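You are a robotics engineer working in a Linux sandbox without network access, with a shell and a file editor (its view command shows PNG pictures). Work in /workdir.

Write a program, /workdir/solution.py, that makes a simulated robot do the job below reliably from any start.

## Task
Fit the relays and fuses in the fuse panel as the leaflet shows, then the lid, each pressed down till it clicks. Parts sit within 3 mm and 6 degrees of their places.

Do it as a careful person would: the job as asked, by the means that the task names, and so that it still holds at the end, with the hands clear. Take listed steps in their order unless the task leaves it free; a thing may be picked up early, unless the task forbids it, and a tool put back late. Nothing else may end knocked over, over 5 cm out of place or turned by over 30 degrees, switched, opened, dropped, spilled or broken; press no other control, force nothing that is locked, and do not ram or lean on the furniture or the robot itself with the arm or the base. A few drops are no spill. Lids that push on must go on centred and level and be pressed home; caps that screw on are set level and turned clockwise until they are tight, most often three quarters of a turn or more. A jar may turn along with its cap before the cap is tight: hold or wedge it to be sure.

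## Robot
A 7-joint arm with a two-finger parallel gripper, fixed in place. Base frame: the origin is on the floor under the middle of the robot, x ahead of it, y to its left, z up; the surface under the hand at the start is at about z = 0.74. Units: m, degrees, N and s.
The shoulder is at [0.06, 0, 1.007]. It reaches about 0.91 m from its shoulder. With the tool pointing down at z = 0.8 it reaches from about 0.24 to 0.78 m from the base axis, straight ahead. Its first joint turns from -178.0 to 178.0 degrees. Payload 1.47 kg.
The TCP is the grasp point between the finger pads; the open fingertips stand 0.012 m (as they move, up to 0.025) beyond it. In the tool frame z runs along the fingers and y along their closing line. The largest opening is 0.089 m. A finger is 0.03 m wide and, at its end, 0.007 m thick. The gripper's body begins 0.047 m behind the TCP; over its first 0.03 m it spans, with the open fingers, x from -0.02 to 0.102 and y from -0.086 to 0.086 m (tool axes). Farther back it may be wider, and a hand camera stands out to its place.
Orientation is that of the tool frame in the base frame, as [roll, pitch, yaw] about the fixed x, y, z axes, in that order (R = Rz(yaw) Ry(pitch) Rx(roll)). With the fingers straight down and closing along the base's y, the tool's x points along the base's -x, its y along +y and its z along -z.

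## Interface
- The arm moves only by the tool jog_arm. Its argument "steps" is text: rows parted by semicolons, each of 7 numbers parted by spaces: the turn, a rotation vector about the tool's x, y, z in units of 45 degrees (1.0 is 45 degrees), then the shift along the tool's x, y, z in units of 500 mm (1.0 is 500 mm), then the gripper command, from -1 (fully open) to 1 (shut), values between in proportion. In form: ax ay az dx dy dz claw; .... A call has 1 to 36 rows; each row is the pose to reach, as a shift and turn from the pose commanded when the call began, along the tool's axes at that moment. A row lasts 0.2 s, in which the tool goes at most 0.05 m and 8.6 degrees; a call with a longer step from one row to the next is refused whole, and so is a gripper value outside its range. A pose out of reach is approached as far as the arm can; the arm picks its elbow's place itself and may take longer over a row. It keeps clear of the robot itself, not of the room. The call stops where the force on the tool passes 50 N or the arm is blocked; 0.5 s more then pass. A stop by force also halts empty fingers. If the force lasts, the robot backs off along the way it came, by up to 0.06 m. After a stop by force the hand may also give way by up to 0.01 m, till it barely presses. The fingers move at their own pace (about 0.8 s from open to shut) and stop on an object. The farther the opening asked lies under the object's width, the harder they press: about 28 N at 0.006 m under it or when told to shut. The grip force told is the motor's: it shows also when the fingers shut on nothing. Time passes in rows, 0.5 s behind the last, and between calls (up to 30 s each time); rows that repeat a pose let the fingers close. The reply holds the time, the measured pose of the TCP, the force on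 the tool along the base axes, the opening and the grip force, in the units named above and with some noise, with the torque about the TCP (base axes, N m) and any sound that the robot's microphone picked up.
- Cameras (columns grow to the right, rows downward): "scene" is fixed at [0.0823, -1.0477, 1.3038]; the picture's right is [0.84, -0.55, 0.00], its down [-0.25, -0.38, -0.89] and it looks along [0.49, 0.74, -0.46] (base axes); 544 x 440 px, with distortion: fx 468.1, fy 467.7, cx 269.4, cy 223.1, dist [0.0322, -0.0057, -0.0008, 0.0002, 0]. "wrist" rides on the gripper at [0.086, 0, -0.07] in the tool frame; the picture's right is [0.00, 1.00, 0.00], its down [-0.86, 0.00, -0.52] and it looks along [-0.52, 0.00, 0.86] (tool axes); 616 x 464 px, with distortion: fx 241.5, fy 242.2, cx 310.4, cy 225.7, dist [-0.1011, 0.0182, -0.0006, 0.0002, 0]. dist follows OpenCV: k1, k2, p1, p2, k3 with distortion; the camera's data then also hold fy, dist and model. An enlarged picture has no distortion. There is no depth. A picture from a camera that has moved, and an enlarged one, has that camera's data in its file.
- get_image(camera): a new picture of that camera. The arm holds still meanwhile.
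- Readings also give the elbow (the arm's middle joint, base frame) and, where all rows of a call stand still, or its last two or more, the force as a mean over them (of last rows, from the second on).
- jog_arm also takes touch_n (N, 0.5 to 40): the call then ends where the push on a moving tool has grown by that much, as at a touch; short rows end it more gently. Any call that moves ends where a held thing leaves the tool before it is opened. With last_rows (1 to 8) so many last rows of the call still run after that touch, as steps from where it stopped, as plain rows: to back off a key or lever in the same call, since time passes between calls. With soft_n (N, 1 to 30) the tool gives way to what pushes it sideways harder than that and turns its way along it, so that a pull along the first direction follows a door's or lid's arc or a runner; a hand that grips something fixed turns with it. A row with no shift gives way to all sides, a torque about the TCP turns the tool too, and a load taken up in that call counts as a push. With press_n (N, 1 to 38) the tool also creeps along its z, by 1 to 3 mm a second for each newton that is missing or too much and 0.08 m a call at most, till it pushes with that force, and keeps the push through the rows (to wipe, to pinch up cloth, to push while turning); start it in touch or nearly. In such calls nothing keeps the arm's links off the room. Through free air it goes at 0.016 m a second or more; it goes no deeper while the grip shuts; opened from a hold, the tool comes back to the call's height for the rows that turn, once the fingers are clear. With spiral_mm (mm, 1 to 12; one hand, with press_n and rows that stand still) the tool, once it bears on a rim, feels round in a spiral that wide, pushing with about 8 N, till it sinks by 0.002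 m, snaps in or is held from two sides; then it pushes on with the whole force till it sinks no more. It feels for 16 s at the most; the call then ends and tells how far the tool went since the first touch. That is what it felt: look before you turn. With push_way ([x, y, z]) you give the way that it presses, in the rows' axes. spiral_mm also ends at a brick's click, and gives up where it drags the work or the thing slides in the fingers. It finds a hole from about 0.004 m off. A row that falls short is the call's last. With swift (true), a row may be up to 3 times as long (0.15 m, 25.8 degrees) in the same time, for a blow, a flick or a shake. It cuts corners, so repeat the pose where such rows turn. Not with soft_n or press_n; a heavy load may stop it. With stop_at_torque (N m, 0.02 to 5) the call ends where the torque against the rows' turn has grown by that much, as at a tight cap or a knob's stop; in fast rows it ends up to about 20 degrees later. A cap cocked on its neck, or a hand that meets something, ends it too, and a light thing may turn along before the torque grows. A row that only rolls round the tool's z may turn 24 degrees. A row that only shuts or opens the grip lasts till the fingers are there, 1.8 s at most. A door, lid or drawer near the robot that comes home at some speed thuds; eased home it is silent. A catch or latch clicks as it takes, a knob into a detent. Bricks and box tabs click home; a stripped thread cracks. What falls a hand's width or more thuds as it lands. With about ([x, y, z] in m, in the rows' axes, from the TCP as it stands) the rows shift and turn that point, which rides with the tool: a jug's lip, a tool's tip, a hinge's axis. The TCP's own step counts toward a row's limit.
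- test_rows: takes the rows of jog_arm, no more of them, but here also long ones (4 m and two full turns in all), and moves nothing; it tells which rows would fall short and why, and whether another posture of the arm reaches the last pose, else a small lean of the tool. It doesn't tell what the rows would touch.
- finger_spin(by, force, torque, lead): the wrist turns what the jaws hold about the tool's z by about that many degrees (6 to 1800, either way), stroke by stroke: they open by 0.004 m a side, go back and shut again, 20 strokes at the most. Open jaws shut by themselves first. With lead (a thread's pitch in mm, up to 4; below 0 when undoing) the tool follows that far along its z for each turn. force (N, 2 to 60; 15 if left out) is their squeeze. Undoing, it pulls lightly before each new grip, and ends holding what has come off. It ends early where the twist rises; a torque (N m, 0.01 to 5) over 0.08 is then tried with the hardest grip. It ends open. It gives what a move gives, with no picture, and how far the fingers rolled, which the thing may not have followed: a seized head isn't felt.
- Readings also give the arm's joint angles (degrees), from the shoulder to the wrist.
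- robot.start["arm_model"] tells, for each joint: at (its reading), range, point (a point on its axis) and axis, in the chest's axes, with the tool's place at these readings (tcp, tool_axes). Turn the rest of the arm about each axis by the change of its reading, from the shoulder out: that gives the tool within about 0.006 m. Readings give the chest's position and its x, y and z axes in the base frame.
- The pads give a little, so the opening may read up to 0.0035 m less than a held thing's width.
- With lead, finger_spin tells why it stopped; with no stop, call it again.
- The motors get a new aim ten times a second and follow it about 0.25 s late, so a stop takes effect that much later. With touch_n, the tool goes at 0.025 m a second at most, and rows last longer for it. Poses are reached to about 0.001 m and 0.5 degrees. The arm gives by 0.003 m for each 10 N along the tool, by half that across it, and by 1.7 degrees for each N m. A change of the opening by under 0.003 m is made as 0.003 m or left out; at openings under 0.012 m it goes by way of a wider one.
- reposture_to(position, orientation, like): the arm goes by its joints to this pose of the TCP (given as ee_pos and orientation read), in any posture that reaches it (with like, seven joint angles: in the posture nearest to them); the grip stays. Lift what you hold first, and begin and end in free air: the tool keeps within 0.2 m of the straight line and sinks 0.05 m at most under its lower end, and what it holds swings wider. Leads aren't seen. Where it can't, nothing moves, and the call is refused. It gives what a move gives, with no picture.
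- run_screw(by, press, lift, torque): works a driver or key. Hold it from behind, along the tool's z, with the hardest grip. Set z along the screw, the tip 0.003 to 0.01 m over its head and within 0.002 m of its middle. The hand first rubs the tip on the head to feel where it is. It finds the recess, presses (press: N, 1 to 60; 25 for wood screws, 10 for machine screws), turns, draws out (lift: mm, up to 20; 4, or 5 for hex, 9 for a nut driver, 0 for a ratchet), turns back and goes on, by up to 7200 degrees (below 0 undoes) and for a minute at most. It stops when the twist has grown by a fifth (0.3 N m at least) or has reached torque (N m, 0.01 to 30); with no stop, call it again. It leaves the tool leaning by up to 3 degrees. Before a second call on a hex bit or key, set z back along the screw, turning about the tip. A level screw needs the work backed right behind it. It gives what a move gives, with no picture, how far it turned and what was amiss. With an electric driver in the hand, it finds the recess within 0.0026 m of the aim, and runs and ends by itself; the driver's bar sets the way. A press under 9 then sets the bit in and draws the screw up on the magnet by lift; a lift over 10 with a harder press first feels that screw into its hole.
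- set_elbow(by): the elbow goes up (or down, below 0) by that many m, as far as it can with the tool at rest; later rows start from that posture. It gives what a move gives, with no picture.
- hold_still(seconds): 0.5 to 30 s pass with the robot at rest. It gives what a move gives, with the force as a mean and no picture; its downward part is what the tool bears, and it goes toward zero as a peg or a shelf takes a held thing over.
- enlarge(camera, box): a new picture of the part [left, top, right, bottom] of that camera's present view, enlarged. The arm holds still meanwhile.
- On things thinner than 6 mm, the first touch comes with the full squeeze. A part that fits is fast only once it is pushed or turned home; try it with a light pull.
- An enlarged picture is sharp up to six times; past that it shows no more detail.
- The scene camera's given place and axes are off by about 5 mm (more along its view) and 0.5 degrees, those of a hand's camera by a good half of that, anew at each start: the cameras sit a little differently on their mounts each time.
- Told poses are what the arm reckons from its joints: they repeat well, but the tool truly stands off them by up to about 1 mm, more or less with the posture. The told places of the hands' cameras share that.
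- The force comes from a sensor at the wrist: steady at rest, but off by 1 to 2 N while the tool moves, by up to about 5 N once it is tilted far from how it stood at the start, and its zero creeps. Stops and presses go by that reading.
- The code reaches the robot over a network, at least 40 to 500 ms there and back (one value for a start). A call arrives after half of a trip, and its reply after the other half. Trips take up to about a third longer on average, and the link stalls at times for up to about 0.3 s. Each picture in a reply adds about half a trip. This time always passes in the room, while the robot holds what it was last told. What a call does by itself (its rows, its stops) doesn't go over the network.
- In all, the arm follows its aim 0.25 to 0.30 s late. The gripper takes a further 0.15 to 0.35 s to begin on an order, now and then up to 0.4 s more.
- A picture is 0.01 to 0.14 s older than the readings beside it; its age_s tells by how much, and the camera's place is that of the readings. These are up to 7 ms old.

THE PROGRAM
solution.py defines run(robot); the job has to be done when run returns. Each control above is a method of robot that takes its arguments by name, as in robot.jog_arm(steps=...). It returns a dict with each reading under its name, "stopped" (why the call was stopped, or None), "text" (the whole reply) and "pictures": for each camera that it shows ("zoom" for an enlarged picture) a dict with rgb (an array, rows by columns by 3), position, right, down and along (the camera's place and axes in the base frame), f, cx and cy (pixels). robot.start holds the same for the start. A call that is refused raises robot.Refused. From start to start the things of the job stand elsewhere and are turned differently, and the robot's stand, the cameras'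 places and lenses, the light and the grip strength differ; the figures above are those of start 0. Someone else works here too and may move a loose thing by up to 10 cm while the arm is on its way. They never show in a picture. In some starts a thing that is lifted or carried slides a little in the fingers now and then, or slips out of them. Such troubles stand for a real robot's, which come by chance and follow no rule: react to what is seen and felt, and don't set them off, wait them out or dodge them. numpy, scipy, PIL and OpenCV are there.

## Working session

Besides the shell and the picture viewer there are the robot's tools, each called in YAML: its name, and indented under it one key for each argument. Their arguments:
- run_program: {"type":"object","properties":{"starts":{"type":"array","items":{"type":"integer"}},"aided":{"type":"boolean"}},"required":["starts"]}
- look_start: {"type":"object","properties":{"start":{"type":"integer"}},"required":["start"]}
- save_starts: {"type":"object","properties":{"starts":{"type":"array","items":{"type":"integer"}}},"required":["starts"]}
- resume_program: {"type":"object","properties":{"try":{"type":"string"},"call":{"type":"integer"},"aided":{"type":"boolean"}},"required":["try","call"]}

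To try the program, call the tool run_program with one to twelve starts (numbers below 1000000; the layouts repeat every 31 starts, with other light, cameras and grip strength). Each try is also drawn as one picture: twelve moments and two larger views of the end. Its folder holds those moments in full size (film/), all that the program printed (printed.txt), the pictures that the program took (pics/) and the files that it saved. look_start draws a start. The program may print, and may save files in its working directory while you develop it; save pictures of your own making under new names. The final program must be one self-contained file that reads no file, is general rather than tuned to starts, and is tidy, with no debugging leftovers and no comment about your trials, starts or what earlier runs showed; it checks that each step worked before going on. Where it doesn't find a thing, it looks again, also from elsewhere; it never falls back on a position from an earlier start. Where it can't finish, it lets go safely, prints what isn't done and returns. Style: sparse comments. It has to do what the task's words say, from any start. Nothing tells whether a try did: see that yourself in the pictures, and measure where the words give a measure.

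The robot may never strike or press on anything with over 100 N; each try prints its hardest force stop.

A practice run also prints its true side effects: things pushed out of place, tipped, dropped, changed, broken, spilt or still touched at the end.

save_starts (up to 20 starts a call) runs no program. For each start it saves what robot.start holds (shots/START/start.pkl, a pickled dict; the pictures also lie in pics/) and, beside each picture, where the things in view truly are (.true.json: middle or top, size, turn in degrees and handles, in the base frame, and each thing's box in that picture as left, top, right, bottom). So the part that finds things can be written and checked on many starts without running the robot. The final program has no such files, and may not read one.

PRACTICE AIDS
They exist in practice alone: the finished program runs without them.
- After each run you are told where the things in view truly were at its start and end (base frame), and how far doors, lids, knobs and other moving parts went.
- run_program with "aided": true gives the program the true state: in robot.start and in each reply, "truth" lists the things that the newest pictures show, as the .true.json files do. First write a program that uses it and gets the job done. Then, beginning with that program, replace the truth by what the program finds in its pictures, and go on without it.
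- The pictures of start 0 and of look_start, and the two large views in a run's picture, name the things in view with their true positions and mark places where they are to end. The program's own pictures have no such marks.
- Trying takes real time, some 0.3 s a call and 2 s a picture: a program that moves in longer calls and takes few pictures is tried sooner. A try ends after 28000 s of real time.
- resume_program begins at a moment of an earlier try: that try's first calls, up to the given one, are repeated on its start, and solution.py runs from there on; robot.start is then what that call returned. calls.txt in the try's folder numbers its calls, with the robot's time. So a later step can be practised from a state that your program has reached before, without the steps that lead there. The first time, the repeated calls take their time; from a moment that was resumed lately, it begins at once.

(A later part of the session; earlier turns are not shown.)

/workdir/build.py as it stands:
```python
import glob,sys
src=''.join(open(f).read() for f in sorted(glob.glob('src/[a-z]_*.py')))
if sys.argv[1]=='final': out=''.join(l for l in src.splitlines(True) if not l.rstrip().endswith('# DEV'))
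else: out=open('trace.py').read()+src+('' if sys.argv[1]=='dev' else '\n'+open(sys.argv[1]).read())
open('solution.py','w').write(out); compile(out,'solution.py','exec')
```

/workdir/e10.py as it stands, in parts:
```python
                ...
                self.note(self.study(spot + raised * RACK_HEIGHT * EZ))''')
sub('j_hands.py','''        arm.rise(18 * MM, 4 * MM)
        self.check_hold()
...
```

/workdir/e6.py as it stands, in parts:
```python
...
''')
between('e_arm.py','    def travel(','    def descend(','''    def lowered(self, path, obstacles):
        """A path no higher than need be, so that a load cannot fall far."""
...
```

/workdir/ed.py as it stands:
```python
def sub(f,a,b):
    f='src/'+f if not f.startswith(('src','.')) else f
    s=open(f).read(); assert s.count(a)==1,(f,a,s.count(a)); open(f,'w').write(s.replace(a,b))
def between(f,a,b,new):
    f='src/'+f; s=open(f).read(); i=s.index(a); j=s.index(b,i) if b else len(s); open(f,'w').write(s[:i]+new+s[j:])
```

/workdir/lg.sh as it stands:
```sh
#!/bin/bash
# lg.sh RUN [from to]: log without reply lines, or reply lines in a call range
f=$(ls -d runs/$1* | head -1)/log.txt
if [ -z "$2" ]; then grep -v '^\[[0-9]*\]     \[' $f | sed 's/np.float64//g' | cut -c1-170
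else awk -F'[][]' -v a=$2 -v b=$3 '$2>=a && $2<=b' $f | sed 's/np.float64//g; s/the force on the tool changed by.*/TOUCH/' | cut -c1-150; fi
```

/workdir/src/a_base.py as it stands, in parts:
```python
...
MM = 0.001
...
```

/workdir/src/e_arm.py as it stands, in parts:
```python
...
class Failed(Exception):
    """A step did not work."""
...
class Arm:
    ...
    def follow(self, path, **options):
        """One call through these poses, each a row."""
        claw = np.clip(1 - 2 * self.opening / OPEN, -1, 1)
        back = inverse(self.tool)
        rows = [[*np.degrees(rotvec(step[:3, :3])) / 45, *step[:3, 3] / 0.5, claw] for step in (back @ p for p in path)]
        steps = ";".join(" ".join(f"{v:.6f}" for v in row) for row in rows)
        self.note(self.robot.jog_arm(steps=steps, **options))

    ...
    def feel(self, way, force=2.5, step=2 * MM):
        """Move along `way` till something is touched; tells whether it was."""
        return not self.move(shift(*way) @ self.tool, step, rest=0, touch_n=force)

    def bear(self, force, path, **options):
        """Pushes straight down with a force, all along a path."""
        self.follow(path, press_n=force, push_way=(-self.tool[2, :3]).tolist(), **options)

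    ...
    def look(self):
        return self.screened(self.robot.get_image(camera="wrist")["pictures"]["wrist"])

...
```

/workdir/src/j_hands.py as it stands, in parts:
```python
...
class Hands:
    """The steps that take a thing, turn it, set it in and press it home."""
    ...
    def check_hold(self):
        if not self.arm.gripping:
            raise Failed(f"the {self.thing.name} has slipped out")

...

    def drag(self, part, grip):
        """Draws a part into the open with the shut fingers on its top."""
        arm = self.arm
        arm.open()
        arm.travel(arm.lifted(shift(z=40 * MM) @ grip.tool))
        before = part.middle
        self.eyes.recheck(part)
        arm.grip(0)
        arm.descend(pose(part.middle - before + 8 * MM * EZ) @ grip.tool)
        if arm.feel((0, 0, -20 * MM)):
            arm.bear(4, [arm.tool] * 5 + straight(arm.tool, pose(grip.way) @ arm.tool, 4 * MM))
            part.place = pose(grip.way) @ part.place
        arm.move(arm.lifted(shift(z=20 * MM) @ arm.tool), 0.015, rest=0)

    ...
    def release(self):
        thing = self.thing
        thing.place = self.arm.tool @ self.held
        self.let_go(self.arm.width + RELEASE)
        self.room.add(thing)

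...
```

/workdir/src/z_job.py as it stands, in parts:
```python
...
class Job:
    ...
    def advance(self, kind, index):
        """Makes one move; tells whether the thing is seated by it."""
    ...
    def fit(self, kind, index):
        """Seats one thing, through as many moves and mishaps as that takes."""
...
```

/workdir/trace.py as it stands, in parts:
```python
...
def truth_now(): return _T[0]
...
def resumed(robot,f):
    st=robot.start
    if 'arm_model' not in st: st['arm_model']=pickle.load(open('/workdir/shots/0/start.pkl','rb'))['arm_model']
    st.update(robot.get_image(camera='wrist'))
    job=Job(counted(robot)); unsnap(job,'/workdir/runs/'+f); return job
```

```bash
cd /workdir && cat > h2.py <<'E'
def lift(self):
    arm=self.arm
    def tz():
        arm.look(); T=truth_now(); T=T['things'] if isinstance(T,dict) else T
        return [(t['centre'],t.get('tilt')) for t in T if 'green' in t['name'] and t['centre'][1]>.1]
    print('start',tz(),arm.tool[2,3])
    for P in (15,22,22,28,28,33,33,38,38,38):
        arm.follow([arm.tool]*25,press_n=P,push_way=arm.tool[2,:3].tolist())
        print(P,tz(),(arm.tool[:3,3]*1e3).round(1),arm.force,arm.width,arm.stopped)
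        if not arm.gripping or arm.tool[2,3]>.81: break
    raise Failed('done')
Hands.lift=lift
def run(robot):
    job=resumed(robot,'030_start54/s0900.pkl')
    try: job.advance('green',6)
    except Failed as e: print(e)
E
python3 build.py h2.py
```

```text
(no output)
```

resume_program:
  try: "030_start54"
  call: 897
  aided: true

```text
start 54: the program ran to its end; ended at 2245 s after 21 calls; force stops 0; side effects: fb fuse6 is still touched; picture: runs/035_start54/film.png
truly, at the start (base frame, m): blue sixty amp fuse middle [0.729, 0.324, 0.744], turned -122.0 degrees; yellow twenty amp fuse middle [0.746, 0.139, 0.744], turned -135.0 degrees; orange forty amp fuse middle [0.508, -0.143, 0.744], turned -72.0 degrees; green thirty amp fuse middle [0.352, 0.221, 0.744], turned -123.0 degrees; yellow twenty amp fuse middle [0.414, 0.305, 0.744], turned -45.0 degrees; red fifty amp fuse middle [0.423, 0.201, 0.744], turned -85.0 degrees; green thirty amp fuse middle [0.633, 0.188, 0.761], turned -180.0 degrees; yellow twenty amp fuse middle [0.473, 0.301, 0.744], turned 166.0 degrees; orange forty amp fuse middle [0.472, 0.139, 0.744], turned -18.0 degrees; black relay middle [0.427, -0.173, 0.754], turned 123.0 degrees; white relay middle [0.454, 0.022, 0.754], turned -68.0 degrees; black relay middle [0.652, -0.543, 0.754], turned 151.0 degrees; purple relay middle [0.553, -0.515, 0.754], turned 57.0 degrees; flasher relay middle [0.368, -0.047, 0.754], turned 125.0 degrees; panel lid middle [0.651, -0.256, 0.777], turned -110.0 degrees
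truly, at the end (base frame, m): blue sixty amp fuse middle [0.729, 0.324, 0.744], turned -122.0 degrees; yellow twenty amp fuse middle [0.582, -0.066, 0.779], turned -90.0 degrees; orange forty amp fuse middle [0.508, -0.143, 0.744], turned -72.0 degrees; green thirty amp fuse middle [0.581, 0.022, 0.779], turned -90.0 degrees; yellow twenty amp fuse middle [0.581, 0.066, 0.779], turned -90.0 degrees; red fifty amp fuse middle [0.423, 0.201, 0.744], turned -85.0 degrees; green thirty amp fuse middle [0.635, 0.188, 0.872], turned 180.0 degrees; yellow twenty amp fuse middle [0.581, 0.0, 0.779], turned -90.0 degrees; orange forty amp fuse middle [0.472, 0.139, 0.744], turned -18.0 degrees; black relay middle [0.632, 0.0, 0.783], turned -90.0 degrees; white relay middle [0.632, 0.041, 0.782], turned -90.0 degrees; black relay middle [0.632, 0.082, 0.782], turned -90.0 degrees; purple relay middle [0.632, -0.041, 0.782], turned -90.0 degrees; flasher relay middle [0.632, -0.082, 0.785], turned -90.0 degrees; panel lid middle [0.651, -0.256, 0.777], turned -110.0 degrees; leaflet middle [0.924, 0.095, 0.873], turned -95.0 degrees
start [([0.633, 0.188, 0.761], 0)] 0.7895
15 [([0.633, 0.188, 0.762], 0)] [632.6 187.8 790.6] [  6.99   1.98 -14.35] 0.0287 None
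22 [([0.633, 0.188, 0.764], 0)] [632.8 187.6 791.9] [ 10.41   3.01 -21.51] 0.0287 None
22 [([0.633, 0.188, 0.765], 0)] [632.6 187.3 793.6] [  9.26   2.46 -21.72] 0.0287 None
28 [([0.633, 0.187, 0.767], 1)] [632.5 186.9 795.5] [ 12.78   3.57 -27.53] 0.0287 None
28 [([0.633, 0.187, 0.769], 2)] [632.1 186.5 797.8] [ 13.1    3.33 -27.7 ] 0.0287 None
33 [([0.632, 0.187, 0.771], 5)] [630.  186.  801.3] [ 12.48   3.05 -32.01] 0.0287 None
33 [([0.635, 0.188, 0.872], 9)] [632.7 187.6 903.3] [ 1.72 -0.01 -8.77] 0.0287 None
done
```

```bash
cd /workdir && cat > e11.py <<'E'
from ed import *
between('j_hands.py','    def lift(self):','    def drag(','''    def lift(self):
        """Lifts the held thing a little; one that sticks is drawn out by a steady pull."""
        arm, clear = self.arm, self.arm.tool[2, 3] + 15 * MM
        if arm.feel((0, 0, 18 * MM), 14, 4 * MM):
            for pull in np.linspace(18, 32, 14):
                if arm.gripping and arm.tool[2, 3] < clear:
                    arm.bear(-pull, [arm.tool] * 25, soft_n=2)
            if arm.gripping and arm.tool[2, 3] < clear:
                arm.bear(-1, [arm.tool] * 16)
                self.release()
                raise Failed("a part is stuck")
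        self.check_hold()

''')
sub('e_arm.py','''        """Pushes straight down with a force, all along a path."""
        self.follow(path, press_n=force, push_way=(-self.tool[2, :3]).tolist(), **options)''','''        """Pushes straight down with a force, or pulls up with a negative one, all along a path."""
        self.follow(path, press_n=abs(force), push_way=(-np.sign(force) * self.tool[2, :3]).tolist(), **options)''')
E
python3 e11.py; cat > h2.py <<'E'
def run(robot):
    job=resumed(robot,'030_start54/s0900.pkl')
    try: job.fit('green',6)
    except Failed as e: print(e)
E
python3 build.py h2.py
```

```text
(no output)
```

resume_program:
  try: "030_start54"
  call: 897
  aided: true

```text
start 54: the program ran to its end; ended at 2296 s after 31 calls; force stops 0; side effects: none; picture: runs/036_start54/film.png
truly, at the start (base frame, m): blue sixty amp fuse middle [0.729, 0.324, 0.744], turned -122.0 degrees; yellow twenty amp fuse middle [0.746, 0.139, 0.744], turned -135.0 degrees; orange forty amp fuse middle [0.508, -0.143, 0.744], turned -72.0 degrees; green thirty amp fuse middle [0.352, 0.221, 0.744], turned -123.0 degrees; yellow twenty amp fuse middle [0.414, 0.305, 0.744], turned -45.0 degrees; red fifty amp fuse middle [0.423, 0.201, 0.744], turned -85.0 degrees; green thirty amp fuse middle [0.633, 0.188, 0.761], turned -180.0 degrees; yellow twenty amp fuse middle [0.473, 0.301, 0.744], turned 166.0 degrees; orange forty amp fuse middle [0.472, 0.139, 0.744], turned -18.0 degrees; black relay middle [0.427, -0.173, 0.754], turned 123.0 degrees; white relay middle [0.454, 0.022, 0.754], turned -68.0 degrees; black relay middle [0.652, -0.543, 0.754], turned 151.0 degrees; purple relay middle [0.553, -0.515, 0.754],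 turned 57.0 degrees; flasher relay middle [0.368, -0.047, 0.754], turned 125.0 degrees; panel lid middle [0.651, -0.256, 0.777], turned -110.0 degrees
truly, at the end (base frame, m): blue sixty amp fuse middle [0.729, 0.324, 0.744], turned -122.0 degrees; yellow twenty amp fuse middle [0.582, -0.066, 0.779], turned -90.0 degrees; orange forty amp fuse middle [0.508, -0.143, 0.744], turned -72.0 degrees; green thirty amp fuse middle [0.581, 0.022, 0.779], turned -90.0 degrees; yellow twenty amp fuse middle [0.581, 0.066, 0.779], turned -90.0 degrees; red fifty amp fuse middle [0.423, 0.201, 0.744], turned -85.0 degrees; green thirty amp fuse middle [0.58, -0.044, 0.779], turned 90.0 degrees; yellow twenty amp fuse middle [0.581, 0.0, 0.779], turned -90.0 degrees; orange forty amp fuse middle [0.472, 0.139, 0.744], turned -18.0 degrees; black relay middle [0.632, 0.0, 0.783], turned -90.0 degrees; white relay middle [0.632, 0.041, 0.782], turned -90.0 degrees; black relay middle [0.632, 0.082, 0.782], turned -90.0 degrees; purple relay middle [0.632, -0.041, 0.782], turned -90.0 degrees; flasher relay middle [0.632, -0.082, 0.785], turned -90.0 degrees; panel lid middle [0.651, -0.256, 0.777], turned -110.0 degrees; leaflet middle [0.924, 0.095, 0.873], turned -95.0 degrees
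```

```bash
cd /workdir && ./lg.sh 036 5 45 | grep -v -E 'travel|heights|drift' | cut -c1-140 | head -44
```

```text
[5]     [632.7 188.  789.5] F [-1.7 -0.7  0.9] w 0.0287
[5] took green fuse 28.7 27.3 [-0.09 -0.11 -0.27 -0.2   0.15  0.42]
[6]     [632.7 187.9 789.5] F [-1.5 -1.   1.1] w 0.0287 stopped in row 4: TOUCH
[7]     [633.1 187.8 790.8] F [ -2.1  -1.2 -17.2] w 0.0287
[8]     [633.  187.7 792.1] F [ -2.9  -0.9 -18.9] w 0.0287
[9]     [632.8 187.3 793.4] F [ -2.3  -0.7 -20. ] w 0.0287
[10]     [632.9 187.5 795. ] F [ -1.9  -0.5 -20.8] w 0.0287
[11]     [632.8 187.6 796.6] F [ -1.1  -0.3 -22.1] w 0.0287
[12]     [632.9 187.4 798.1] F [ -0.4  -0.  -23.2] w 0.0287
[13]     [632.9 187.5 799.8] F [ -0.4  -0.2 -24.1] w 0.0287
[14]     [636.1 188.4 830.5] F [ -0.7  -1.  -20.1] w 0.0287
[15]     [635.5 189.4 824.3] F [-1.6 -0.5  0.5] w 0.0287
[16]     [581.9 -44.8 853.1] F [-1.5 -0.6  0.6] w 0.0287
[17] inspect [((0.76), 26), ((0.78), 29), ((0.78), 29), ((0.78), 30), ((0.51), 9)] [ 0.04  0.77  0.63 -0.   -0.03  0.04] TRUE green  [ 0.2 -
[17] aim [ 1.01 -0.24 45.15 -0.08 -0.23  0.37]
[18]     [581.1 -44.1 823.7] F [-1.5 -0.8  0.4] w 0.0287
[19] inspect [((0.74), 26), ((0.73), 25), ((0.78), 30), ((0.73), 25), ((0.72), 23)] [ 0.04 -0.01 -0.   -0.   -0.05  0.11] TRUE green  [-0.7 
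[19] aim [ 0.03  0.51 15.74 -0.08 -0.18  0.06]
[20]     [581.5 -45.  824.2] F [-1.2 -0.7  0.4] w 0.0287
[21]     [581.2 -44.1 823.2] F [-1.6 -0.5  0.5] w 0.0287
[22]     [581.6 -44.  817.8] F [-1.2 -0.7  0.8] w 0.0287 stopped in row 5: TOUCH
[22] touch [ 0.19  0.72  9.85  0.13  0.42 -0.04]
[23]     [581.2 -43.7 811.3] F [-1.9 -1.2  8.5] w 0.0287 the tool went since the first touch: [-0.001, 0.0003, -0.004
[23] spiral [ 0.36  0.79  3.34 -0.28 -0.58  0.17] [-1.9  -1.16  8.47]
[24]     [581.8 -44.1 811. ] F [-1.  -2.7 13.5] w 0.0287
[25]     [581.7 -44.1 810.9] F [-2.1 -1.3 18.5] w 0.0287
[26]     [581.5 -44.1 810.8] F [-2.5 -1.1 22.6] w 0.0287
[27]     [580.3 -44.2 807. ] F [-2.2 -0.9 24.2] w 0.0287 heard: snap
[28]     [579.7 -44.3 806.9] F [ 0.8 -1.   4.1] w 0.0287
[28] pushed True [-0.97  0.88 -1.04  0.92 -0.88  0.26] [ 0.8  -0.97  4.09]
[29]     [579.6 -44.4 806.9] F [-1.3 -0.6  1.3] w 0.037
[30]     [579.7 -43.6 857.9] F [-1.3 -0.9  0.6] w 0.037
[30] seat green fuse True -1.04
```

```bash
cd /workdir && cp -r src old/src_036 && cat build.py && python3 build.py final && python3 lint.py; wc solution.py; ls
```

```text
import glob,sys
src=''.join(open(f).read() for f in sorted(glob.glob('src/[a-z]_*.py')))
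if sys.argv[1]=='final': out=''.join(l for l in src.splitlines(True) if not l.rstrip().endswith('# DEV'))
else: out=open('trace.py').read()+src+('' if sys.argv[1]=='dev' else '\n'+open(sys.argv[1]).read())
open('solution.py','w').write(out); compile(out,'solution.py','exec')
undefined set()
attrs set()
unused []
  2284  13141 106439 solution.py
build.py
cal0.992.pkl
cal0.996.pkl
cal0.pkl
cal1.0.pkl
dev.py
e1.py
e10.py
e11.py
e2.py
e3.py
e4.py
e5.py
e6.py
e7.py
e8.py
e9.py
ed.py
ev.sh
ex2.py
ex3.py
ex4.py
ex5.py
ex6.py
ex7.py
ex8.py
explore.py
h1.py
h2.py
inject.py
lg.sh
lib0.py
lint.py
m1.py
m2.py
m3.py
m4.py
m5.py
m6.py
mont.py
ok.py
old
panels.pkl
pics
rooms14.pkl
runs
shots
solution.py
src
start0
t1.py
t10.py
t11.py
t12.py
t13.py
t14.py
t15.py
t16.py
t17.py
t18.py
t19.py
t2.py
t20.py
t21.py
t22.py
t23.py
t24.py
t25.py
t3.py
t4.py
t5.py
t6.py
t7.py
t8.py
t9.py
tr.py
trace.py
v
```

```bash
cd /workdir && sed -n 1,560p solution.py
```

```text
"""Fit the relays, the fuses and the lid of the fuse panel."""
import heapq
import itertools

import cv2
import numpy as np
from scipy.optimize import least_squares
from scipy.spatial.transform import Rotation

MM = 0.001
EX, EY, EZ = np.eye(3)


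# ---------------------------------------------------------------- geometry

def skew(v):
    return np.array([[0.0, -v[2], v[1]], [v[2], 0.0, -v[0]], [-v[1], v[0], 0.0]])


def rotation(vector):
    angle = np.sqrt(vector[0] ** 2 + vector[1] ** 2 + vector[2] ** 2)
    if angle < 1e-12:
        return np.eye(3)
    k = skew(np.asarray(vector) / angle)
    return np.eye(3) + np.sin(angle) * k + (1 - np.cos(angle)) * k @ k


def rotvec(matrix):
    return Rotation.from_matrix(matrix).as_rotvec()


def pose(position=(0, 0, 0), matrix=None):
    out = np.eye(4)
    out[:3, 3] = position
    if matrix is not None:
        out[:3, :3] = matrix
    return out


def shift(x=0.0, y=0.0, z=0.0):
    return pose((x, y, z))


def turn(axis, degrees):
    return pose(matrix=rotation(np.asarray(axis) * np.radians(degrees)))


def inverse(t):
    return pose(-t[:3, :3].T @ t[:3, 3], t[:3, :3].T)


def apply(t, points):
    return np.asarray(points) @ t[:3, :3].T + t[:3, 3]


def unit(v):
    return np.asarray(v) / max(np.linalg.norm(v), 1e-12)


def heading(v):
    return np.degrees(np.arctan2(v[1], v[0]))


def wrap(degrees, period=360.0):
    return (degrees + period / 2) % period - period / 2


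def gap(a, b):
    """Distance and angle in degrees between two poses."""
    cosine = (np.trace(a[:3, :3].T @ b[:3, :3]) - 1) / 2
    return np.linalg.norm(a[:3, 3] - b[:3, 3]), np.degrees(np.arccos(np.clip(cosine, -1, 1)))


def blend(a, b, share):
    step = rotvec(a[:3, :3].T @ b[:3, :3])
    return pose(a[:3, 3] + share * (b[:3, 3] - a[:3, 3]), a[:3, :3] @ rotation(share * step))


def tool_down(position, yaw, lean=0.0):
    """Fingers down, camera toward `yaw`; a positive lean lifts the camera's side."""
    return pose(position) @ turn(EZ, yaw) @ turn(EY, -lean) @ turn(EX, 180)


NO_BOXES = np.zeros((0, 15))


def boxes(place, ranges):
    """Rows of centre, half sizes and axes, for boxes given by their ranges in mm."""
    ranges = np.array(ranges, float) * MM
    axes = np.tile(place[:3, :3].T.ravel(), (len(ranges), 1))
    return np.c_[apply(place, ranges.mean(2)), (ranges[:, :, 1] - ranges[:, :, 0]) / 2, axes]


def separation(a, b, near=0.03):
    """For each box of a, a lower bound of its distance to the boxes of b; it is tight up to `near`."""
    between = b[None, :, :3] - a[:, None, :3]
    rough = (np.linalg.norm(between, axis=2) - np.linalg.norm(a[:, 3:6], axis=1)[:, None]
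             - np.linalg.norm(b[:, 3:6], axis=1))
    i, j = np.nonzero(rough < near)
    u, v = a[i, 6:].reshape(-1, 3, 3), b[j, 6:].reshape(-1, 3, 3)
    crossed = np.cross(u[:, :, None], v[:, None]).reshape(-1, 9, 3)
    ways = np.concatenate([u, v, crossed], 1)
    ways = ways / np.maximum(np.linalg.norm(ways, axis=2, keepdims=True), 1e-3)
    spans = sum(np.abs(ways @ axes.transpose(0, 2, 1)) @ half[:, :, None]
                for axes, half in ((u, a[i, 3:6]), (v, b[j, 3:6])))
    rough[i, j] = (np.abs(ways @ between[i, j][:, :, None]) - spans).max((1, 2), initial=-1)
    return rough.min(1, initial=1.0)


def lowest(rows):
    return rows[:, 2] - (np.abs(rows[:, 8::3]) * rows[:, 3:6]).sum(1)


def link(a, b, radius):
    way = unit(b - a)
    side = unit(np.cross(way, EZ + 0.01 * EX))
    return np.r_[(a + b) / 2, np.linalg.norm(b - a) / 2 + radius / 2, radius, radius, way, side, np.cross(way, side)]


def grown(rows, margin):
    return np.c_[rows[:, :3], np.maximum(rows[:, 3:6] + margin, 1e-5), rows[:, 6:]]


def behind(rows, eye, points):
    """Which points these boxes hide from an eye."""
    if not len(points):
        return np.zeros(0, bool)
    rays = points - eye
    way = unit(rays.mean(0))
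    spread = np.linalg.norm(np.cross(rays, way), axis=1).max()
    rows = rows[np.linalg.norm(np.cross(rows[:, :3] - eye, way), axis=1) < spread + np.linalg.norm(rows[:, 3:6], axis=1)]
    axes, half = rows[:, 6:].reshape(-1, 3, 3), rows[:, 3:6, None]
    middle, rays = axes @ (rows[:, :3] - eye)[:, :, None], axes @ rays.T
    rays[np.abs(rays) < 1e-9] = 1e-9
    t1, t2 = (middle - half) / rays, (middle + half) / rays
    near, far = np.minimum(t1, t2).max(1), np.maximum(t1, t2).min(1)
    return ((near < far) & (near < 1 - 1e-3) & (far > 0)).any(0)


# -------------------------------------------------------------- kinematics

class Kinematics:
    def __init__(self, start):
        model = start["arm_model"]
        chest = pose(start["chest position"], np.array(start["chest axes"]).T)
        self.at = np.radians(model["at"])
        self.low, self.high = np.radians(model["range"]).T
        self.points = apply(chest, model["point"])
        self.axes = np.array([unit(chest[:3, :3] @ a) for a in model["axis"]])
        tool = Rotation.from_matrix(np.array(model["tool_axes"]).T).as_matrix()
        self.tool = chest @ pose(model["tcp"], tool)
        self.shoulder = self.points[0]
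        self.cross = np.array([skew(a) for a in self.axes])
        self.cross2 = self.cross @ self.cross

    def forward(self, q):
        """Tool pose, and each joint's point and axis."""
        d = (q - self.at)[:, None, None]
        turns = np.eye(3) + np.sin(d) * self.cross + (1 - np.cos(d)) * self.cross2
        r, t = np.eye(3), np.zeros(3)
        points, axes = np.empty((7, 3)), np.empty((7, 3))
        for i in range(7):
            points[i], axes[i] = r @ self.points[i] + t, r @ self.axes[i]
            r = r @ turns[i]
            t = points[i] - r @ self.points[i]
        return pose(t, r) @ self.tool, points, axes

    def solve(self, target, seed, rounds=40):
        """Joint angles near the seed that reach the target, or None."""
        q = np.array(seed, float)
        margin = np.radians(4)
        low, high = self.low + margin, self.high - margin
        low[3] = np.radians(27)
        for _ in range(rounds):
            tool, points, axes = self.forward(q)
            miss = np.r_[target[:3, 3] - tool[:3, 3], 0.3 * rotvec(target[:3, :3] @ tool[:3, :3].T)]
            if miss @ miss < 1e-7:
                return q
            jac = np.vstack([np.cross(axes, tool[:3, 3] - points).T, 0.3 * axes.T])
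            free = np.array([1, 1, 0.3, 1, 1, 1, 1.0])
            for _ in range(2):
                step = free * (jac.T @ np.linalg.solve((jac * free) @ jac.T + 1e-4 * np.eye(6), miss))
                stuck = ((q <= low) & (step < 0)) | ((q >= high) & (step > 0))
                if not stuck.any():
                    break
                free[stuck] = 0
            q = np.clip(q + step * min(1, 0.5 / max(np.abs(step).max(), 1e-9)), low, high)
        return None

    def postures(self, target):
        """Elbow-up postures that reach the target, the roomiest first."""
        wrist = apply(target, (0, 0, -0.247)) - self.shoulder
        reach = np.linalg.norm(wrist)
        if reach > 0.73:
            return []
        bearing = heading(wrist)
        last = wrap(bearing - heading(target[:3, 0] + 0.01 * target[:3, 2]))
        arm = np.interp(reach, [0.3, 0.5, 0.7], [-15, 15, 55]), np.interp(reach, [0.3, 0.5, 0.7], [130, 95, 40])
        found = []
        for roll in [last] + [last - 360 * np.sign(last)] * bool(abs(last) > 110):
            seed = np.radians([bearing, arm[0], 0, arm[1], 0, 70, np.clip(roll, -160, 160)])
            q = self.solve(target, seed)
            if q is not None and abs(q[2]) < np.radians(60):
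                found.append(q)
        return sorted(found, key=lambda q: -self.room(q))

    def room(self, q):
        return np.degrees(np.minimum(q - self.low, self.high - q).min())


# ------------------------------------------------------------------ camera

CAMERA = pose((0.086, 0, -0.0706), np.array([[0, 1, 0], [-0.8563, 0, -0.5165], [-0.5165, 0, 0.8563]]).T)


class View:
    """One picture of the wrist camera; `mount` corrects the told camera pose.

    `screens` are boxes that hide what lies behind them; `heed` may tell how much each pixel's edges count.
    """

    def __init__(self, picture, mount):
        self.rgb = np.asarray(picture["rgb"], np.float32)
        axes = np.array([picture["right"], picture["down"], picture["along"]]).T
        self.told = pose(picture["position"], Rotation.from_matrix(axes).as_matrix())
        self.mount = mount
        self.focal = np.array([picture["f"], picture.get("fy", picture["f"])])
        self.centre = np.array([picture["cx"], picture["cy"]])
        self.dist = np.array(picture.get("dist", np.zeros(5)), float)
        self.size = np.array(self.rgb.shape[1::-1])
        self.screens = NO_BOXES
        self.heed = None
        self.cache = {}

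    @property
    def camera(self):
        return self.told @ self.mount

    def pixels(self, points):
        """Pixels of points that are given in the camera's frame."""
        xy = points[..., :2] / np.maximum(points[..., 2:], 1e-3)
        if self.dist.any():
            k1, k2, p1, p2, k3 = self.dist
            x, y = xy[..., 0], xy[..., 1]
            r2 = np.minimum(x * x + y * y, 4.0)
            k = 1 + r2 * (k1 + r2 * (k2 + r2 * k3))
            xy = np.stack([x * k + 2 * p1 * x * y + p2 * (r2 + 2 * x * x),
                           y * k + 2 * p2 * x * y + p1 * (r2 + 2 * y * y)], -1)
        return xy * self.focal + self.centre

    def project(self, points):
        return self.pixels(apply(inverse(self.camera), points))

    def crosswise(self, point):
        """Two ways that run across the line of sight to a point."""
        sight = unit(point - self.camera[:3, 3])
        side = unit(np.cross(self.camera[:3, 1], sight))
        return np.array([side, np.cross(sight, side)])

    def inside(self, pixels, border=0):
        return np.all((pixels >= border) & (pixels <= self.size - 1 - border), -1)

    def on_plane(self, pixels, height):
        """Where the rays through these pixels meet a level plane."""
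        matrix = np.array([[self.focal[0], 0, self.centre[0]], [0, self.focal[1], self.centre[1]], [0, 0, 1]])
        xy = cv2.undistortPoints(np.array(pixels, float).reshape(-1, 1, 2), matrix, self.dist)[:, 0]
        camera = self.camera
        rays = np.c_[xy, np.ones(len(xy))] @ camera[:3, :3].T
        return camera[:3, 3] + rays * (height - camera[2, 3]) / np.minimum(rays[:, 2:], -1e-3)

    def colours(self, pixels, image=None):
        image = self.rgb if image is None else image
        grid = pixels.astype(np.float32).reshape(len(pixels), -1, 2)
        out = cv2.remap(image, grid, None, cv2.INTER_LINEAR, borderMode=cv2.BORDER_REPLICATE)
        return out.reshape(pixels.shape[:-1] + image.shape[2:])

    def slopes(self, blur):
        """The blurred picture, and its gradients along the columns and the rows."""
        blur = max(round(2 * blur) / 2, 0.5)
        if blur not in self.cache:
            soft = cv2.GaussianBlur(self.rgb, (0, 0), blur)
            gain = np.hypot(blur, 1.0) / 8
            self.cache[blur] = soft, *(cv2.Sobel(soft, cv2.CV_32F, *order, scale=gain) for order in ((1, 0), (0, 1)))
        return self.cache[blur]

    def hidden(self, points):
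        return behind(self.screens, self.camera[:3, 3], points)

    def screen(self, *rows):
        self.screens = np.concatenate([self.screens, *rows])

    def heeded(self, pixels):
        return 1.0 if self.heed is None else self.colours(pixels, self.heed)


# ------------------------------------------------------------------ shapes

BRIGHT, DARK, EITHER = np.ones(3), -np.ones(3), np.zeros(3)


def spaced(half, step):
    count = max(int(round(2 * half / step)), 1)
    return (np.arange(count) + 0.5) * 2 * half / count - half


def rounded_edges(eye, points, tangents, a, b, radius):
    """Where edges between the faces a and b show: points, tangents, outward ways, and which are creases."""
    sight = eye - points
    sight /= np.linalg.norm(sight, axis=1, keepdims=True)
    normals = np.cross(tangents, sight)
    normals /= np.linalg.norm(normals, axis=1, keepdims=True) + 1e-12
    na, nb = (normals * a).sum(1), (normals * b).sum(1)
    normals *= np.sign(na + nb + 1e-12)[:, None]
    crease = np.minimum((sight * a).sum(1), (sight * b).sum(1)) > 0.2
    keep = crease | (na * nb >= 0)
    points = points + radius * np.where(crease[:, None], (a + b) / 2 ** 0.5, normals)
    return points[keep], tangents[keep], normals[keep], crease[keep]


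class Block:
    """A box with rounded edges, given by its ranges in mm."""

    def __init__(self, x, y, z, tint=EITHER, radius=0.0, trim=0.0, step=1.5, weight=1.0, floor=True):
        low, high = np.array([x, y, z], float).T * MM
        self.middle, self.half = (low + high) / 2, (high - low) / 2
        self.tint, self.radius, self.weight = tint, radius * MM, weight
        core = self.half - self.radius
        rows = []
        for i, j, k in ((0, 1, 2), (1, 2, 0), (2, 0, 1)):
            if core[i] - trim * MM < 0.6 * MM:
                continue
            for along, sj, sk in itertools.product(spaced(core[i] - trim * MM, step * MM), (-1, 1), (-1, 1)):
                t, a, b = np.eye(3)[i], sj * np.eye(3)[j], sk * np.eye(3)[k]
                if floor or a[2] + b[2] >= 0:
                    rows.append([self.middle + along * t + core[j] * a + core[k] * b, t, a, b])
        self.rim = np.array(rows).reshape(-1, 4, 3).transpose(1, 0, 2)

    def outline(self, eye):
        return rounded_edges(eye, *self.rim, self.radius)

    def blocks(self, eye, points):
        rays = points - eye
        rays[np.abs(rays) < 1e-9] = 1e-9
        half = np.maximum(self.half - 0.3 * self.radius, 1e-5)
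        t1, t2 = (self.middle - half - eye) / rays, (self.middle + half - eye) / rays
        near, far = np.minimum(t1, t2).max(1), np.maximum(t1, t2).min(1)
        return (near < far) & (near < 1 - 1e-3) & (far > 0)


class Can(Block):
    """An upright cylinder with a rounded top."""

    def __init__(self, radius, z, rounding):
        super().__init__((-radius, radius), (-radius, radius), z, radius=rounding)
        self.girth = radius * MM

    def outline(self, eye):
        bearing = np.arctan2(eye[1], eye[0])
        spread = np.arccos(min(self.girth / (np.hypot(eye[0], eye[1]) + 1e-9), 1))
        heights = self.middle[2] + spaced(self.half[2] - self.radius, 1.5 * MM)
        sides = np.repeat([bearing - spread, bearing + spread], len(heights))
        out = np.c_[np.cos(sides), np.sin(sides), 0 * sides]
        wall = (self.girth * out + np.outer(np.tile(heights, 2), EZ), np.tile(EZ, (len(out), 1)), out,
                np.zeros(len(out), bool))
        ring = np.arange(48) * np.pi / 24
        radial = np.c_[np.cos(ring), np.sin(ring), 0 * ring]
        rim = (self.girth - self.radius) * radial + (self.middle[2] + self.half[2] - self.radius) * EZ
        top = rounded_edges(eye, rim, np.cross(EZ, radial), radial, np.tile(EZ, (48, 1)), self.radius)
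        return [np.concatenate(pair) for pair in zip(wall, top)]

    def blocks(self, eye, points):
        rays = points - eye
        rays[np.abs(rays) < 1e-9] = 1e-9
        a, b = (rays[:, :2] ** 2).sum(1), rays[:, :2] @ eye[:2]
        root = np.sqrt(np.maximum(b * b - a * (eye[:2] @ eye[:2] - (self.girth - 0.3 * self.radius) ** 2), 0))
        z1, z2 = [(self.middle[2] + s * (self.half[2] - 0.3 * self.radius) - eye[2]) / rays[:, 2] for s in (-1, 1)]
        near = np.maximum((-b - root) / a, np.minimum(z1, z2))
        far = np.minimum((-b + root) / a, np.maximum(z1, z2))
        return (near < far) & (near < 1 - 1e-3) & (far > 0)


class Patch:
    """A level rectangle that is brighter or darker than what surrounds it."""

    def __init__(self, x, y, z, tint, step=2.0, weight=1.0):
        low, high = np.array([x, y, (z, z)], float).T * MM
        middle, half = (low + high) / 2, (high - low) / 2
        self.tint, self.radius, self.weight = tint, 0.0, weight
        rows = []
        for i, sign in itertools.product((0, 1), (-1, 1)):
            t, out = np.eye(3)[i], sign * np.eye(3)[1 - i]
            for along in spaced(half[i] - 0.6 * MM, min(step * MM, half[i] / 3 + 0.4 * MM)):
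                rows.append([middle + along * t + half[1 - i] * out, t, out])
        self.rim = np.array(rows).transpose(1, 0, 2)

    def outline(self, eye):
        return *self.rim, np.zeros(self.rim.shape[1], bool)

    def blocks(self, eye, points):
        return np.zeros(len(points), bool)


def agreement(fall, colour, tints):
    """How well colour steps go with the expected tint, from 0 to 1."""
    ratio = fall / (colour + 15)
    signed = (ratio * tints[:, None]).sum(2) / (np.linalg.norm(tints, axis=1)[:, None] + 1e-9)
    return np.where(tints.any(1)[:, None], np.clip(5 * signed / (np.linalg.norm(ratio, axis=2) + 1e-6), 0, 1), 1)


class Outline:
    """The visible edges of a shape at a pose, as samples in one view."""

    def __init__(self, view, shape, place):
        local = inverse(view.camera) @ place
        eye = inverse(local)[:3, 3]
        pieces = [solid.outline(eye) for solid in shape]
        points, tangents, normals, crease = (np.concatenate(v) for v in zip(*pieces))
        owner = np.repeat(np.arange(len(shape)), [len(p[0]) for p in pieces])
        seen = apply(local, points)
        pixels = view.pixels(seen)
        along = view.pixels(apply(local, points + MM * tangents)) - pixels
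        outward = view.pixels(apply(local, points + MM * normals)) - pixels
        length = np.linalg.norm(along, axis=1)
        scale = view.focal[0] * MM / np.maximum(seen[:, 2], 0.01)
        keep = (seen[:, 2] > 0.03) & view.inside(pixels, 3) & (length > 0.25 * scale)
        for i, solid in enumerate(shape):
            if not isinstance(solid, Patch):
                keep &= (owner == i) | ~solid.blocks(eye, points + 0.2 * MM * normals)
        keep[keep] = ~view.hidden(apply(place, points[keep]))
        across = np.c_[along[:, 1], -along[:, 0]] / (length[:, None] + 1e-9)
        across *= np.where((across * outward).sum(1) < 0, -1, 1)[:, None]
        self.points, self.pixels, self.across = points[keep], pixels[keep], across[keep]
        self.owner, self.scale, self.crease = owner[keep], scale[keep], crease[keep]
        self.tints = np.array([solid.tint for solid in shape])[self.owner] * ~self.crease[:, None]
        self.blur = np.array([solid.radius / MM for solid in shape])[self.owner] * self.crease
        self.weights = np.array([solid.weight for solid in shape])[self.owner] * np.where(self.crease, 0.5, 1)
        self.weights *= np.minimum(length / scale, 1)[keep]

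    def find_edges(self, view, reach):
        """Offset in pixels from each sample to the edge within `reach` mm, and that edge's strength."""
        reach = np.maximum((reach + 0.5 * self.blur) * self.scale, 1.5)[:, None]
        span = int(np.ceil(np.median(reach) * 1.3)) + 4
        steps = np.arange(-span, span + 1.0)
        side = np.c_[-self.across[:, 1], self.across[:, 0]] * np.clip(0.35 * self.scale, 0.5, 2.0)[:, None]
        line = self.pixels[:, None] + steps[:, None] * self.across[:, None]
        profile = sum(view.colours(line + k * side[:, None]) for k in (-2, -1, 0, 1, 2)) / 5
        fall = (profile[:, :-4] + 2 * profile[:, 1:-3] - 2 * profile[:, 3:-1] - profile[:, 4:]) / 6
        power, gate = np.linalg.norm(fall, axis=2), agreement(fall, profile[:, 2:-2], self.tints)
        left, mid, right = power[:, :-2], power[:, 1:-1], power[:, 2:]
        steps = steps[3:-3]
        strength = (mid * gate[:, 1:-1]) * ((mid >= left) & (mid >= right)) * view.heeded(line[:, 3:-3])
        best = (strength / (strength + 12) * np.exp(-0.5 * (steps / reach) ** 2)).argmax(1)
        at = np.arange(len(best)), best
        bend = np.minimum(left[at] - 2 * mid[at] + right[at], -1e-6)
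        return steps[best] + np.clip(0.5 * (left[at] - right[at]) / bend, -0.5, 0.5), strength[at]


def edge_scores(view, shape, place, ways, offsets, step, most):
    """How well an outline lies on edges when it is slid by these offsets, in mm along two ways."""
    line = Outline(view, shape, place)
    if len(line.points) < 12:
        return np.zeros(len(offsets))
    some = np.linspace(0, len(line.points) - 1, min(most, len(line.points))).astype(int)
    points, pixels, across = apply(place, line.points[some]), line.pixels[some], line.across[some]
    rates = np.stack([view.project(points + MM * np.asarray(way)) - pixels for way in ways], 1)
    spots = pixels[:, None] + offsets @ rates
    colour, columns, rows = (view.colours(spots, image) for image in view.slopes(0.6 * step * np.median(line.scale)))
    ax, ay = across.T.astype(np.float32)[:, :, None, None]
    fall = -(columns * ax + rows * ay)
    strength = np.linalg.norm(fall, axis=2) * agreement(fall, colour, line.tints[some].astype(np.float32))
    strength = np.maximum(strength - np.linalg.norm(columns * ay - rows * ax, axis=2), 0) * view.heeded(spots)
    return line.weights[some] @ (strength / (strength + 6) - 0.25) * len(line.points) / len(some)


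def sweep(view, shape, place, ways, span, step=1.0, most=90):
    """Slides an outline up to `span` mm along two ways; gives its best score and pose."""
    ticks = np.arange(-span, span + step / 2, step)
    offsets = np.stack(np.meshgrid(ticks, ticks), -1).reshape(-1, 2)
    scores = edge_scores(view, shape, place, ways, offsets, step, most)
    if not scores.any():
        return 0.0, place
    return scores.max(), shift(*(offsets[scores.argmax()] * MM) @ np.asarray(ways)) @ place


class Fit:
    """Fits parameters so that outlines lie on picture edges.

    `scene(x)` lists (view, shape, pose) for the parameters x, which start at zero;
    `spread` is how far each of them is believed to stray.
    """

    def __init__(self, scene, spread, reaches=(2.5, 1.5, 1.0, 0.6, 0.4), faint=3.0):
        spread = np.array(spread, float)
        self.x = np.zeros(len(spread))
        self.support, self.evidence, self.seen = 0.0, 0.0, 0
        for reach in reaches:
            marks = []
            for view, shape, place in scene(self.x):
                line = Outline(view, shape, place)
                if len(line.points) < 3:
                    marks.append(None)
                    continue
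                offset, strength = line.find_edges(view, reach)
                marks.append((line, line.pixels + offset[:, None] * line.across, strength))
            if not any(marks):
                return

            def misses(x):
                return np.concatenate([
                    ((view.project(apply(place, m[0].points)) - m[1]) * m[0].across).sum(1) / m[0].scale
                    for (view, _, place), m in zip(scene(x), marks) if m])

            found = [m for m in marks if m]
            strength = np.concatenate([m[2] for m in found])
            weights = np.concatenate([m[0].weights for m in found])
            pixel = np.concatenate([1 / m[0].scale for m in found])
            blur = np.concatenate([m[0].blur for m in found])
            trust = strength ** 2 / (strength ** 2 + faint ** 2)
            miss = misses(self.x)
            jac = np.array([(misses(self.x + 1e-3 * s * e) - miss) / 1e-3
                            for s, e in zip(spread, np.eye(len(spread)))]).T
            noise = 0.25 + 0.5 * pixel + blur
            step = np.zeros(len(spread))
            for _ in range(4):
                soft = np.maximum(0.4 * reach, 0.5 * pixel) + blur
                w = weights * trust / (1 + ((miss + jac @ step) / soft) ** 2) / noise ** 2
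                normal = (jac.T * w) @ jac + np.eye(len(spread))
                step = -np.linalg.solve(normal, jac.T @ (w * miss) + self.x / spread)
            self.x = self.x + step * spread
        hits = trust * (np.abs(miss + jac @ step) < 0.25 + 0.6 * pixel + 0.7 * blur)
        self.support, self.seen = (weights * hits).sum() / weights.sum(), len(hits)
        self.evidence = (weights * (hits - 0.4)).sum()


def twist(x):
    return pose(x[:3], rotation(x[3:6]))


def slide(x):
    """A small move on a level surface: x, y, turn, z."""
    return pose((x[0], x[1], x[3]), rotation(x[2] * EZ))


def about(point, move):
    """The same move, turning about a point."""
    return pose(point) @ move @ pose(-np.asarray(point))


# ------------------------------------------------------------------ things
# A part's frame: origin under its body, z up, x along its slots.

TABLE = 0.74
HALF_TURN = turn(EZ, 180)
TINTS = {"yellow": (0.5, 0.3, -0.8), "orange": (0.7, -0.1, -0.6), "red": (0.8, -0.4, -0.4),
         "green": (-0.6, 0.8, -0.2), "blue": (-0.6, -0.2, 0.8), "purple": (0.0, -0.8, 0.5),
         "black": EITHER, "white": EITHER, "flasher": EITHER, "fuse": EITHER, "relay": EITHER}
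HUES = {"red": 0, "orange": 23, "yellow": 49, "green": 135, "blue": 222, "purple": 265}
FUSES = ("yellow", "orange", "red", "green", "blue", "fuse")
FAMILIES = ("fuse", "relay", "flasher")
FUSE_BLADE, RELAY_BLADE = 12.5, 11.0
```

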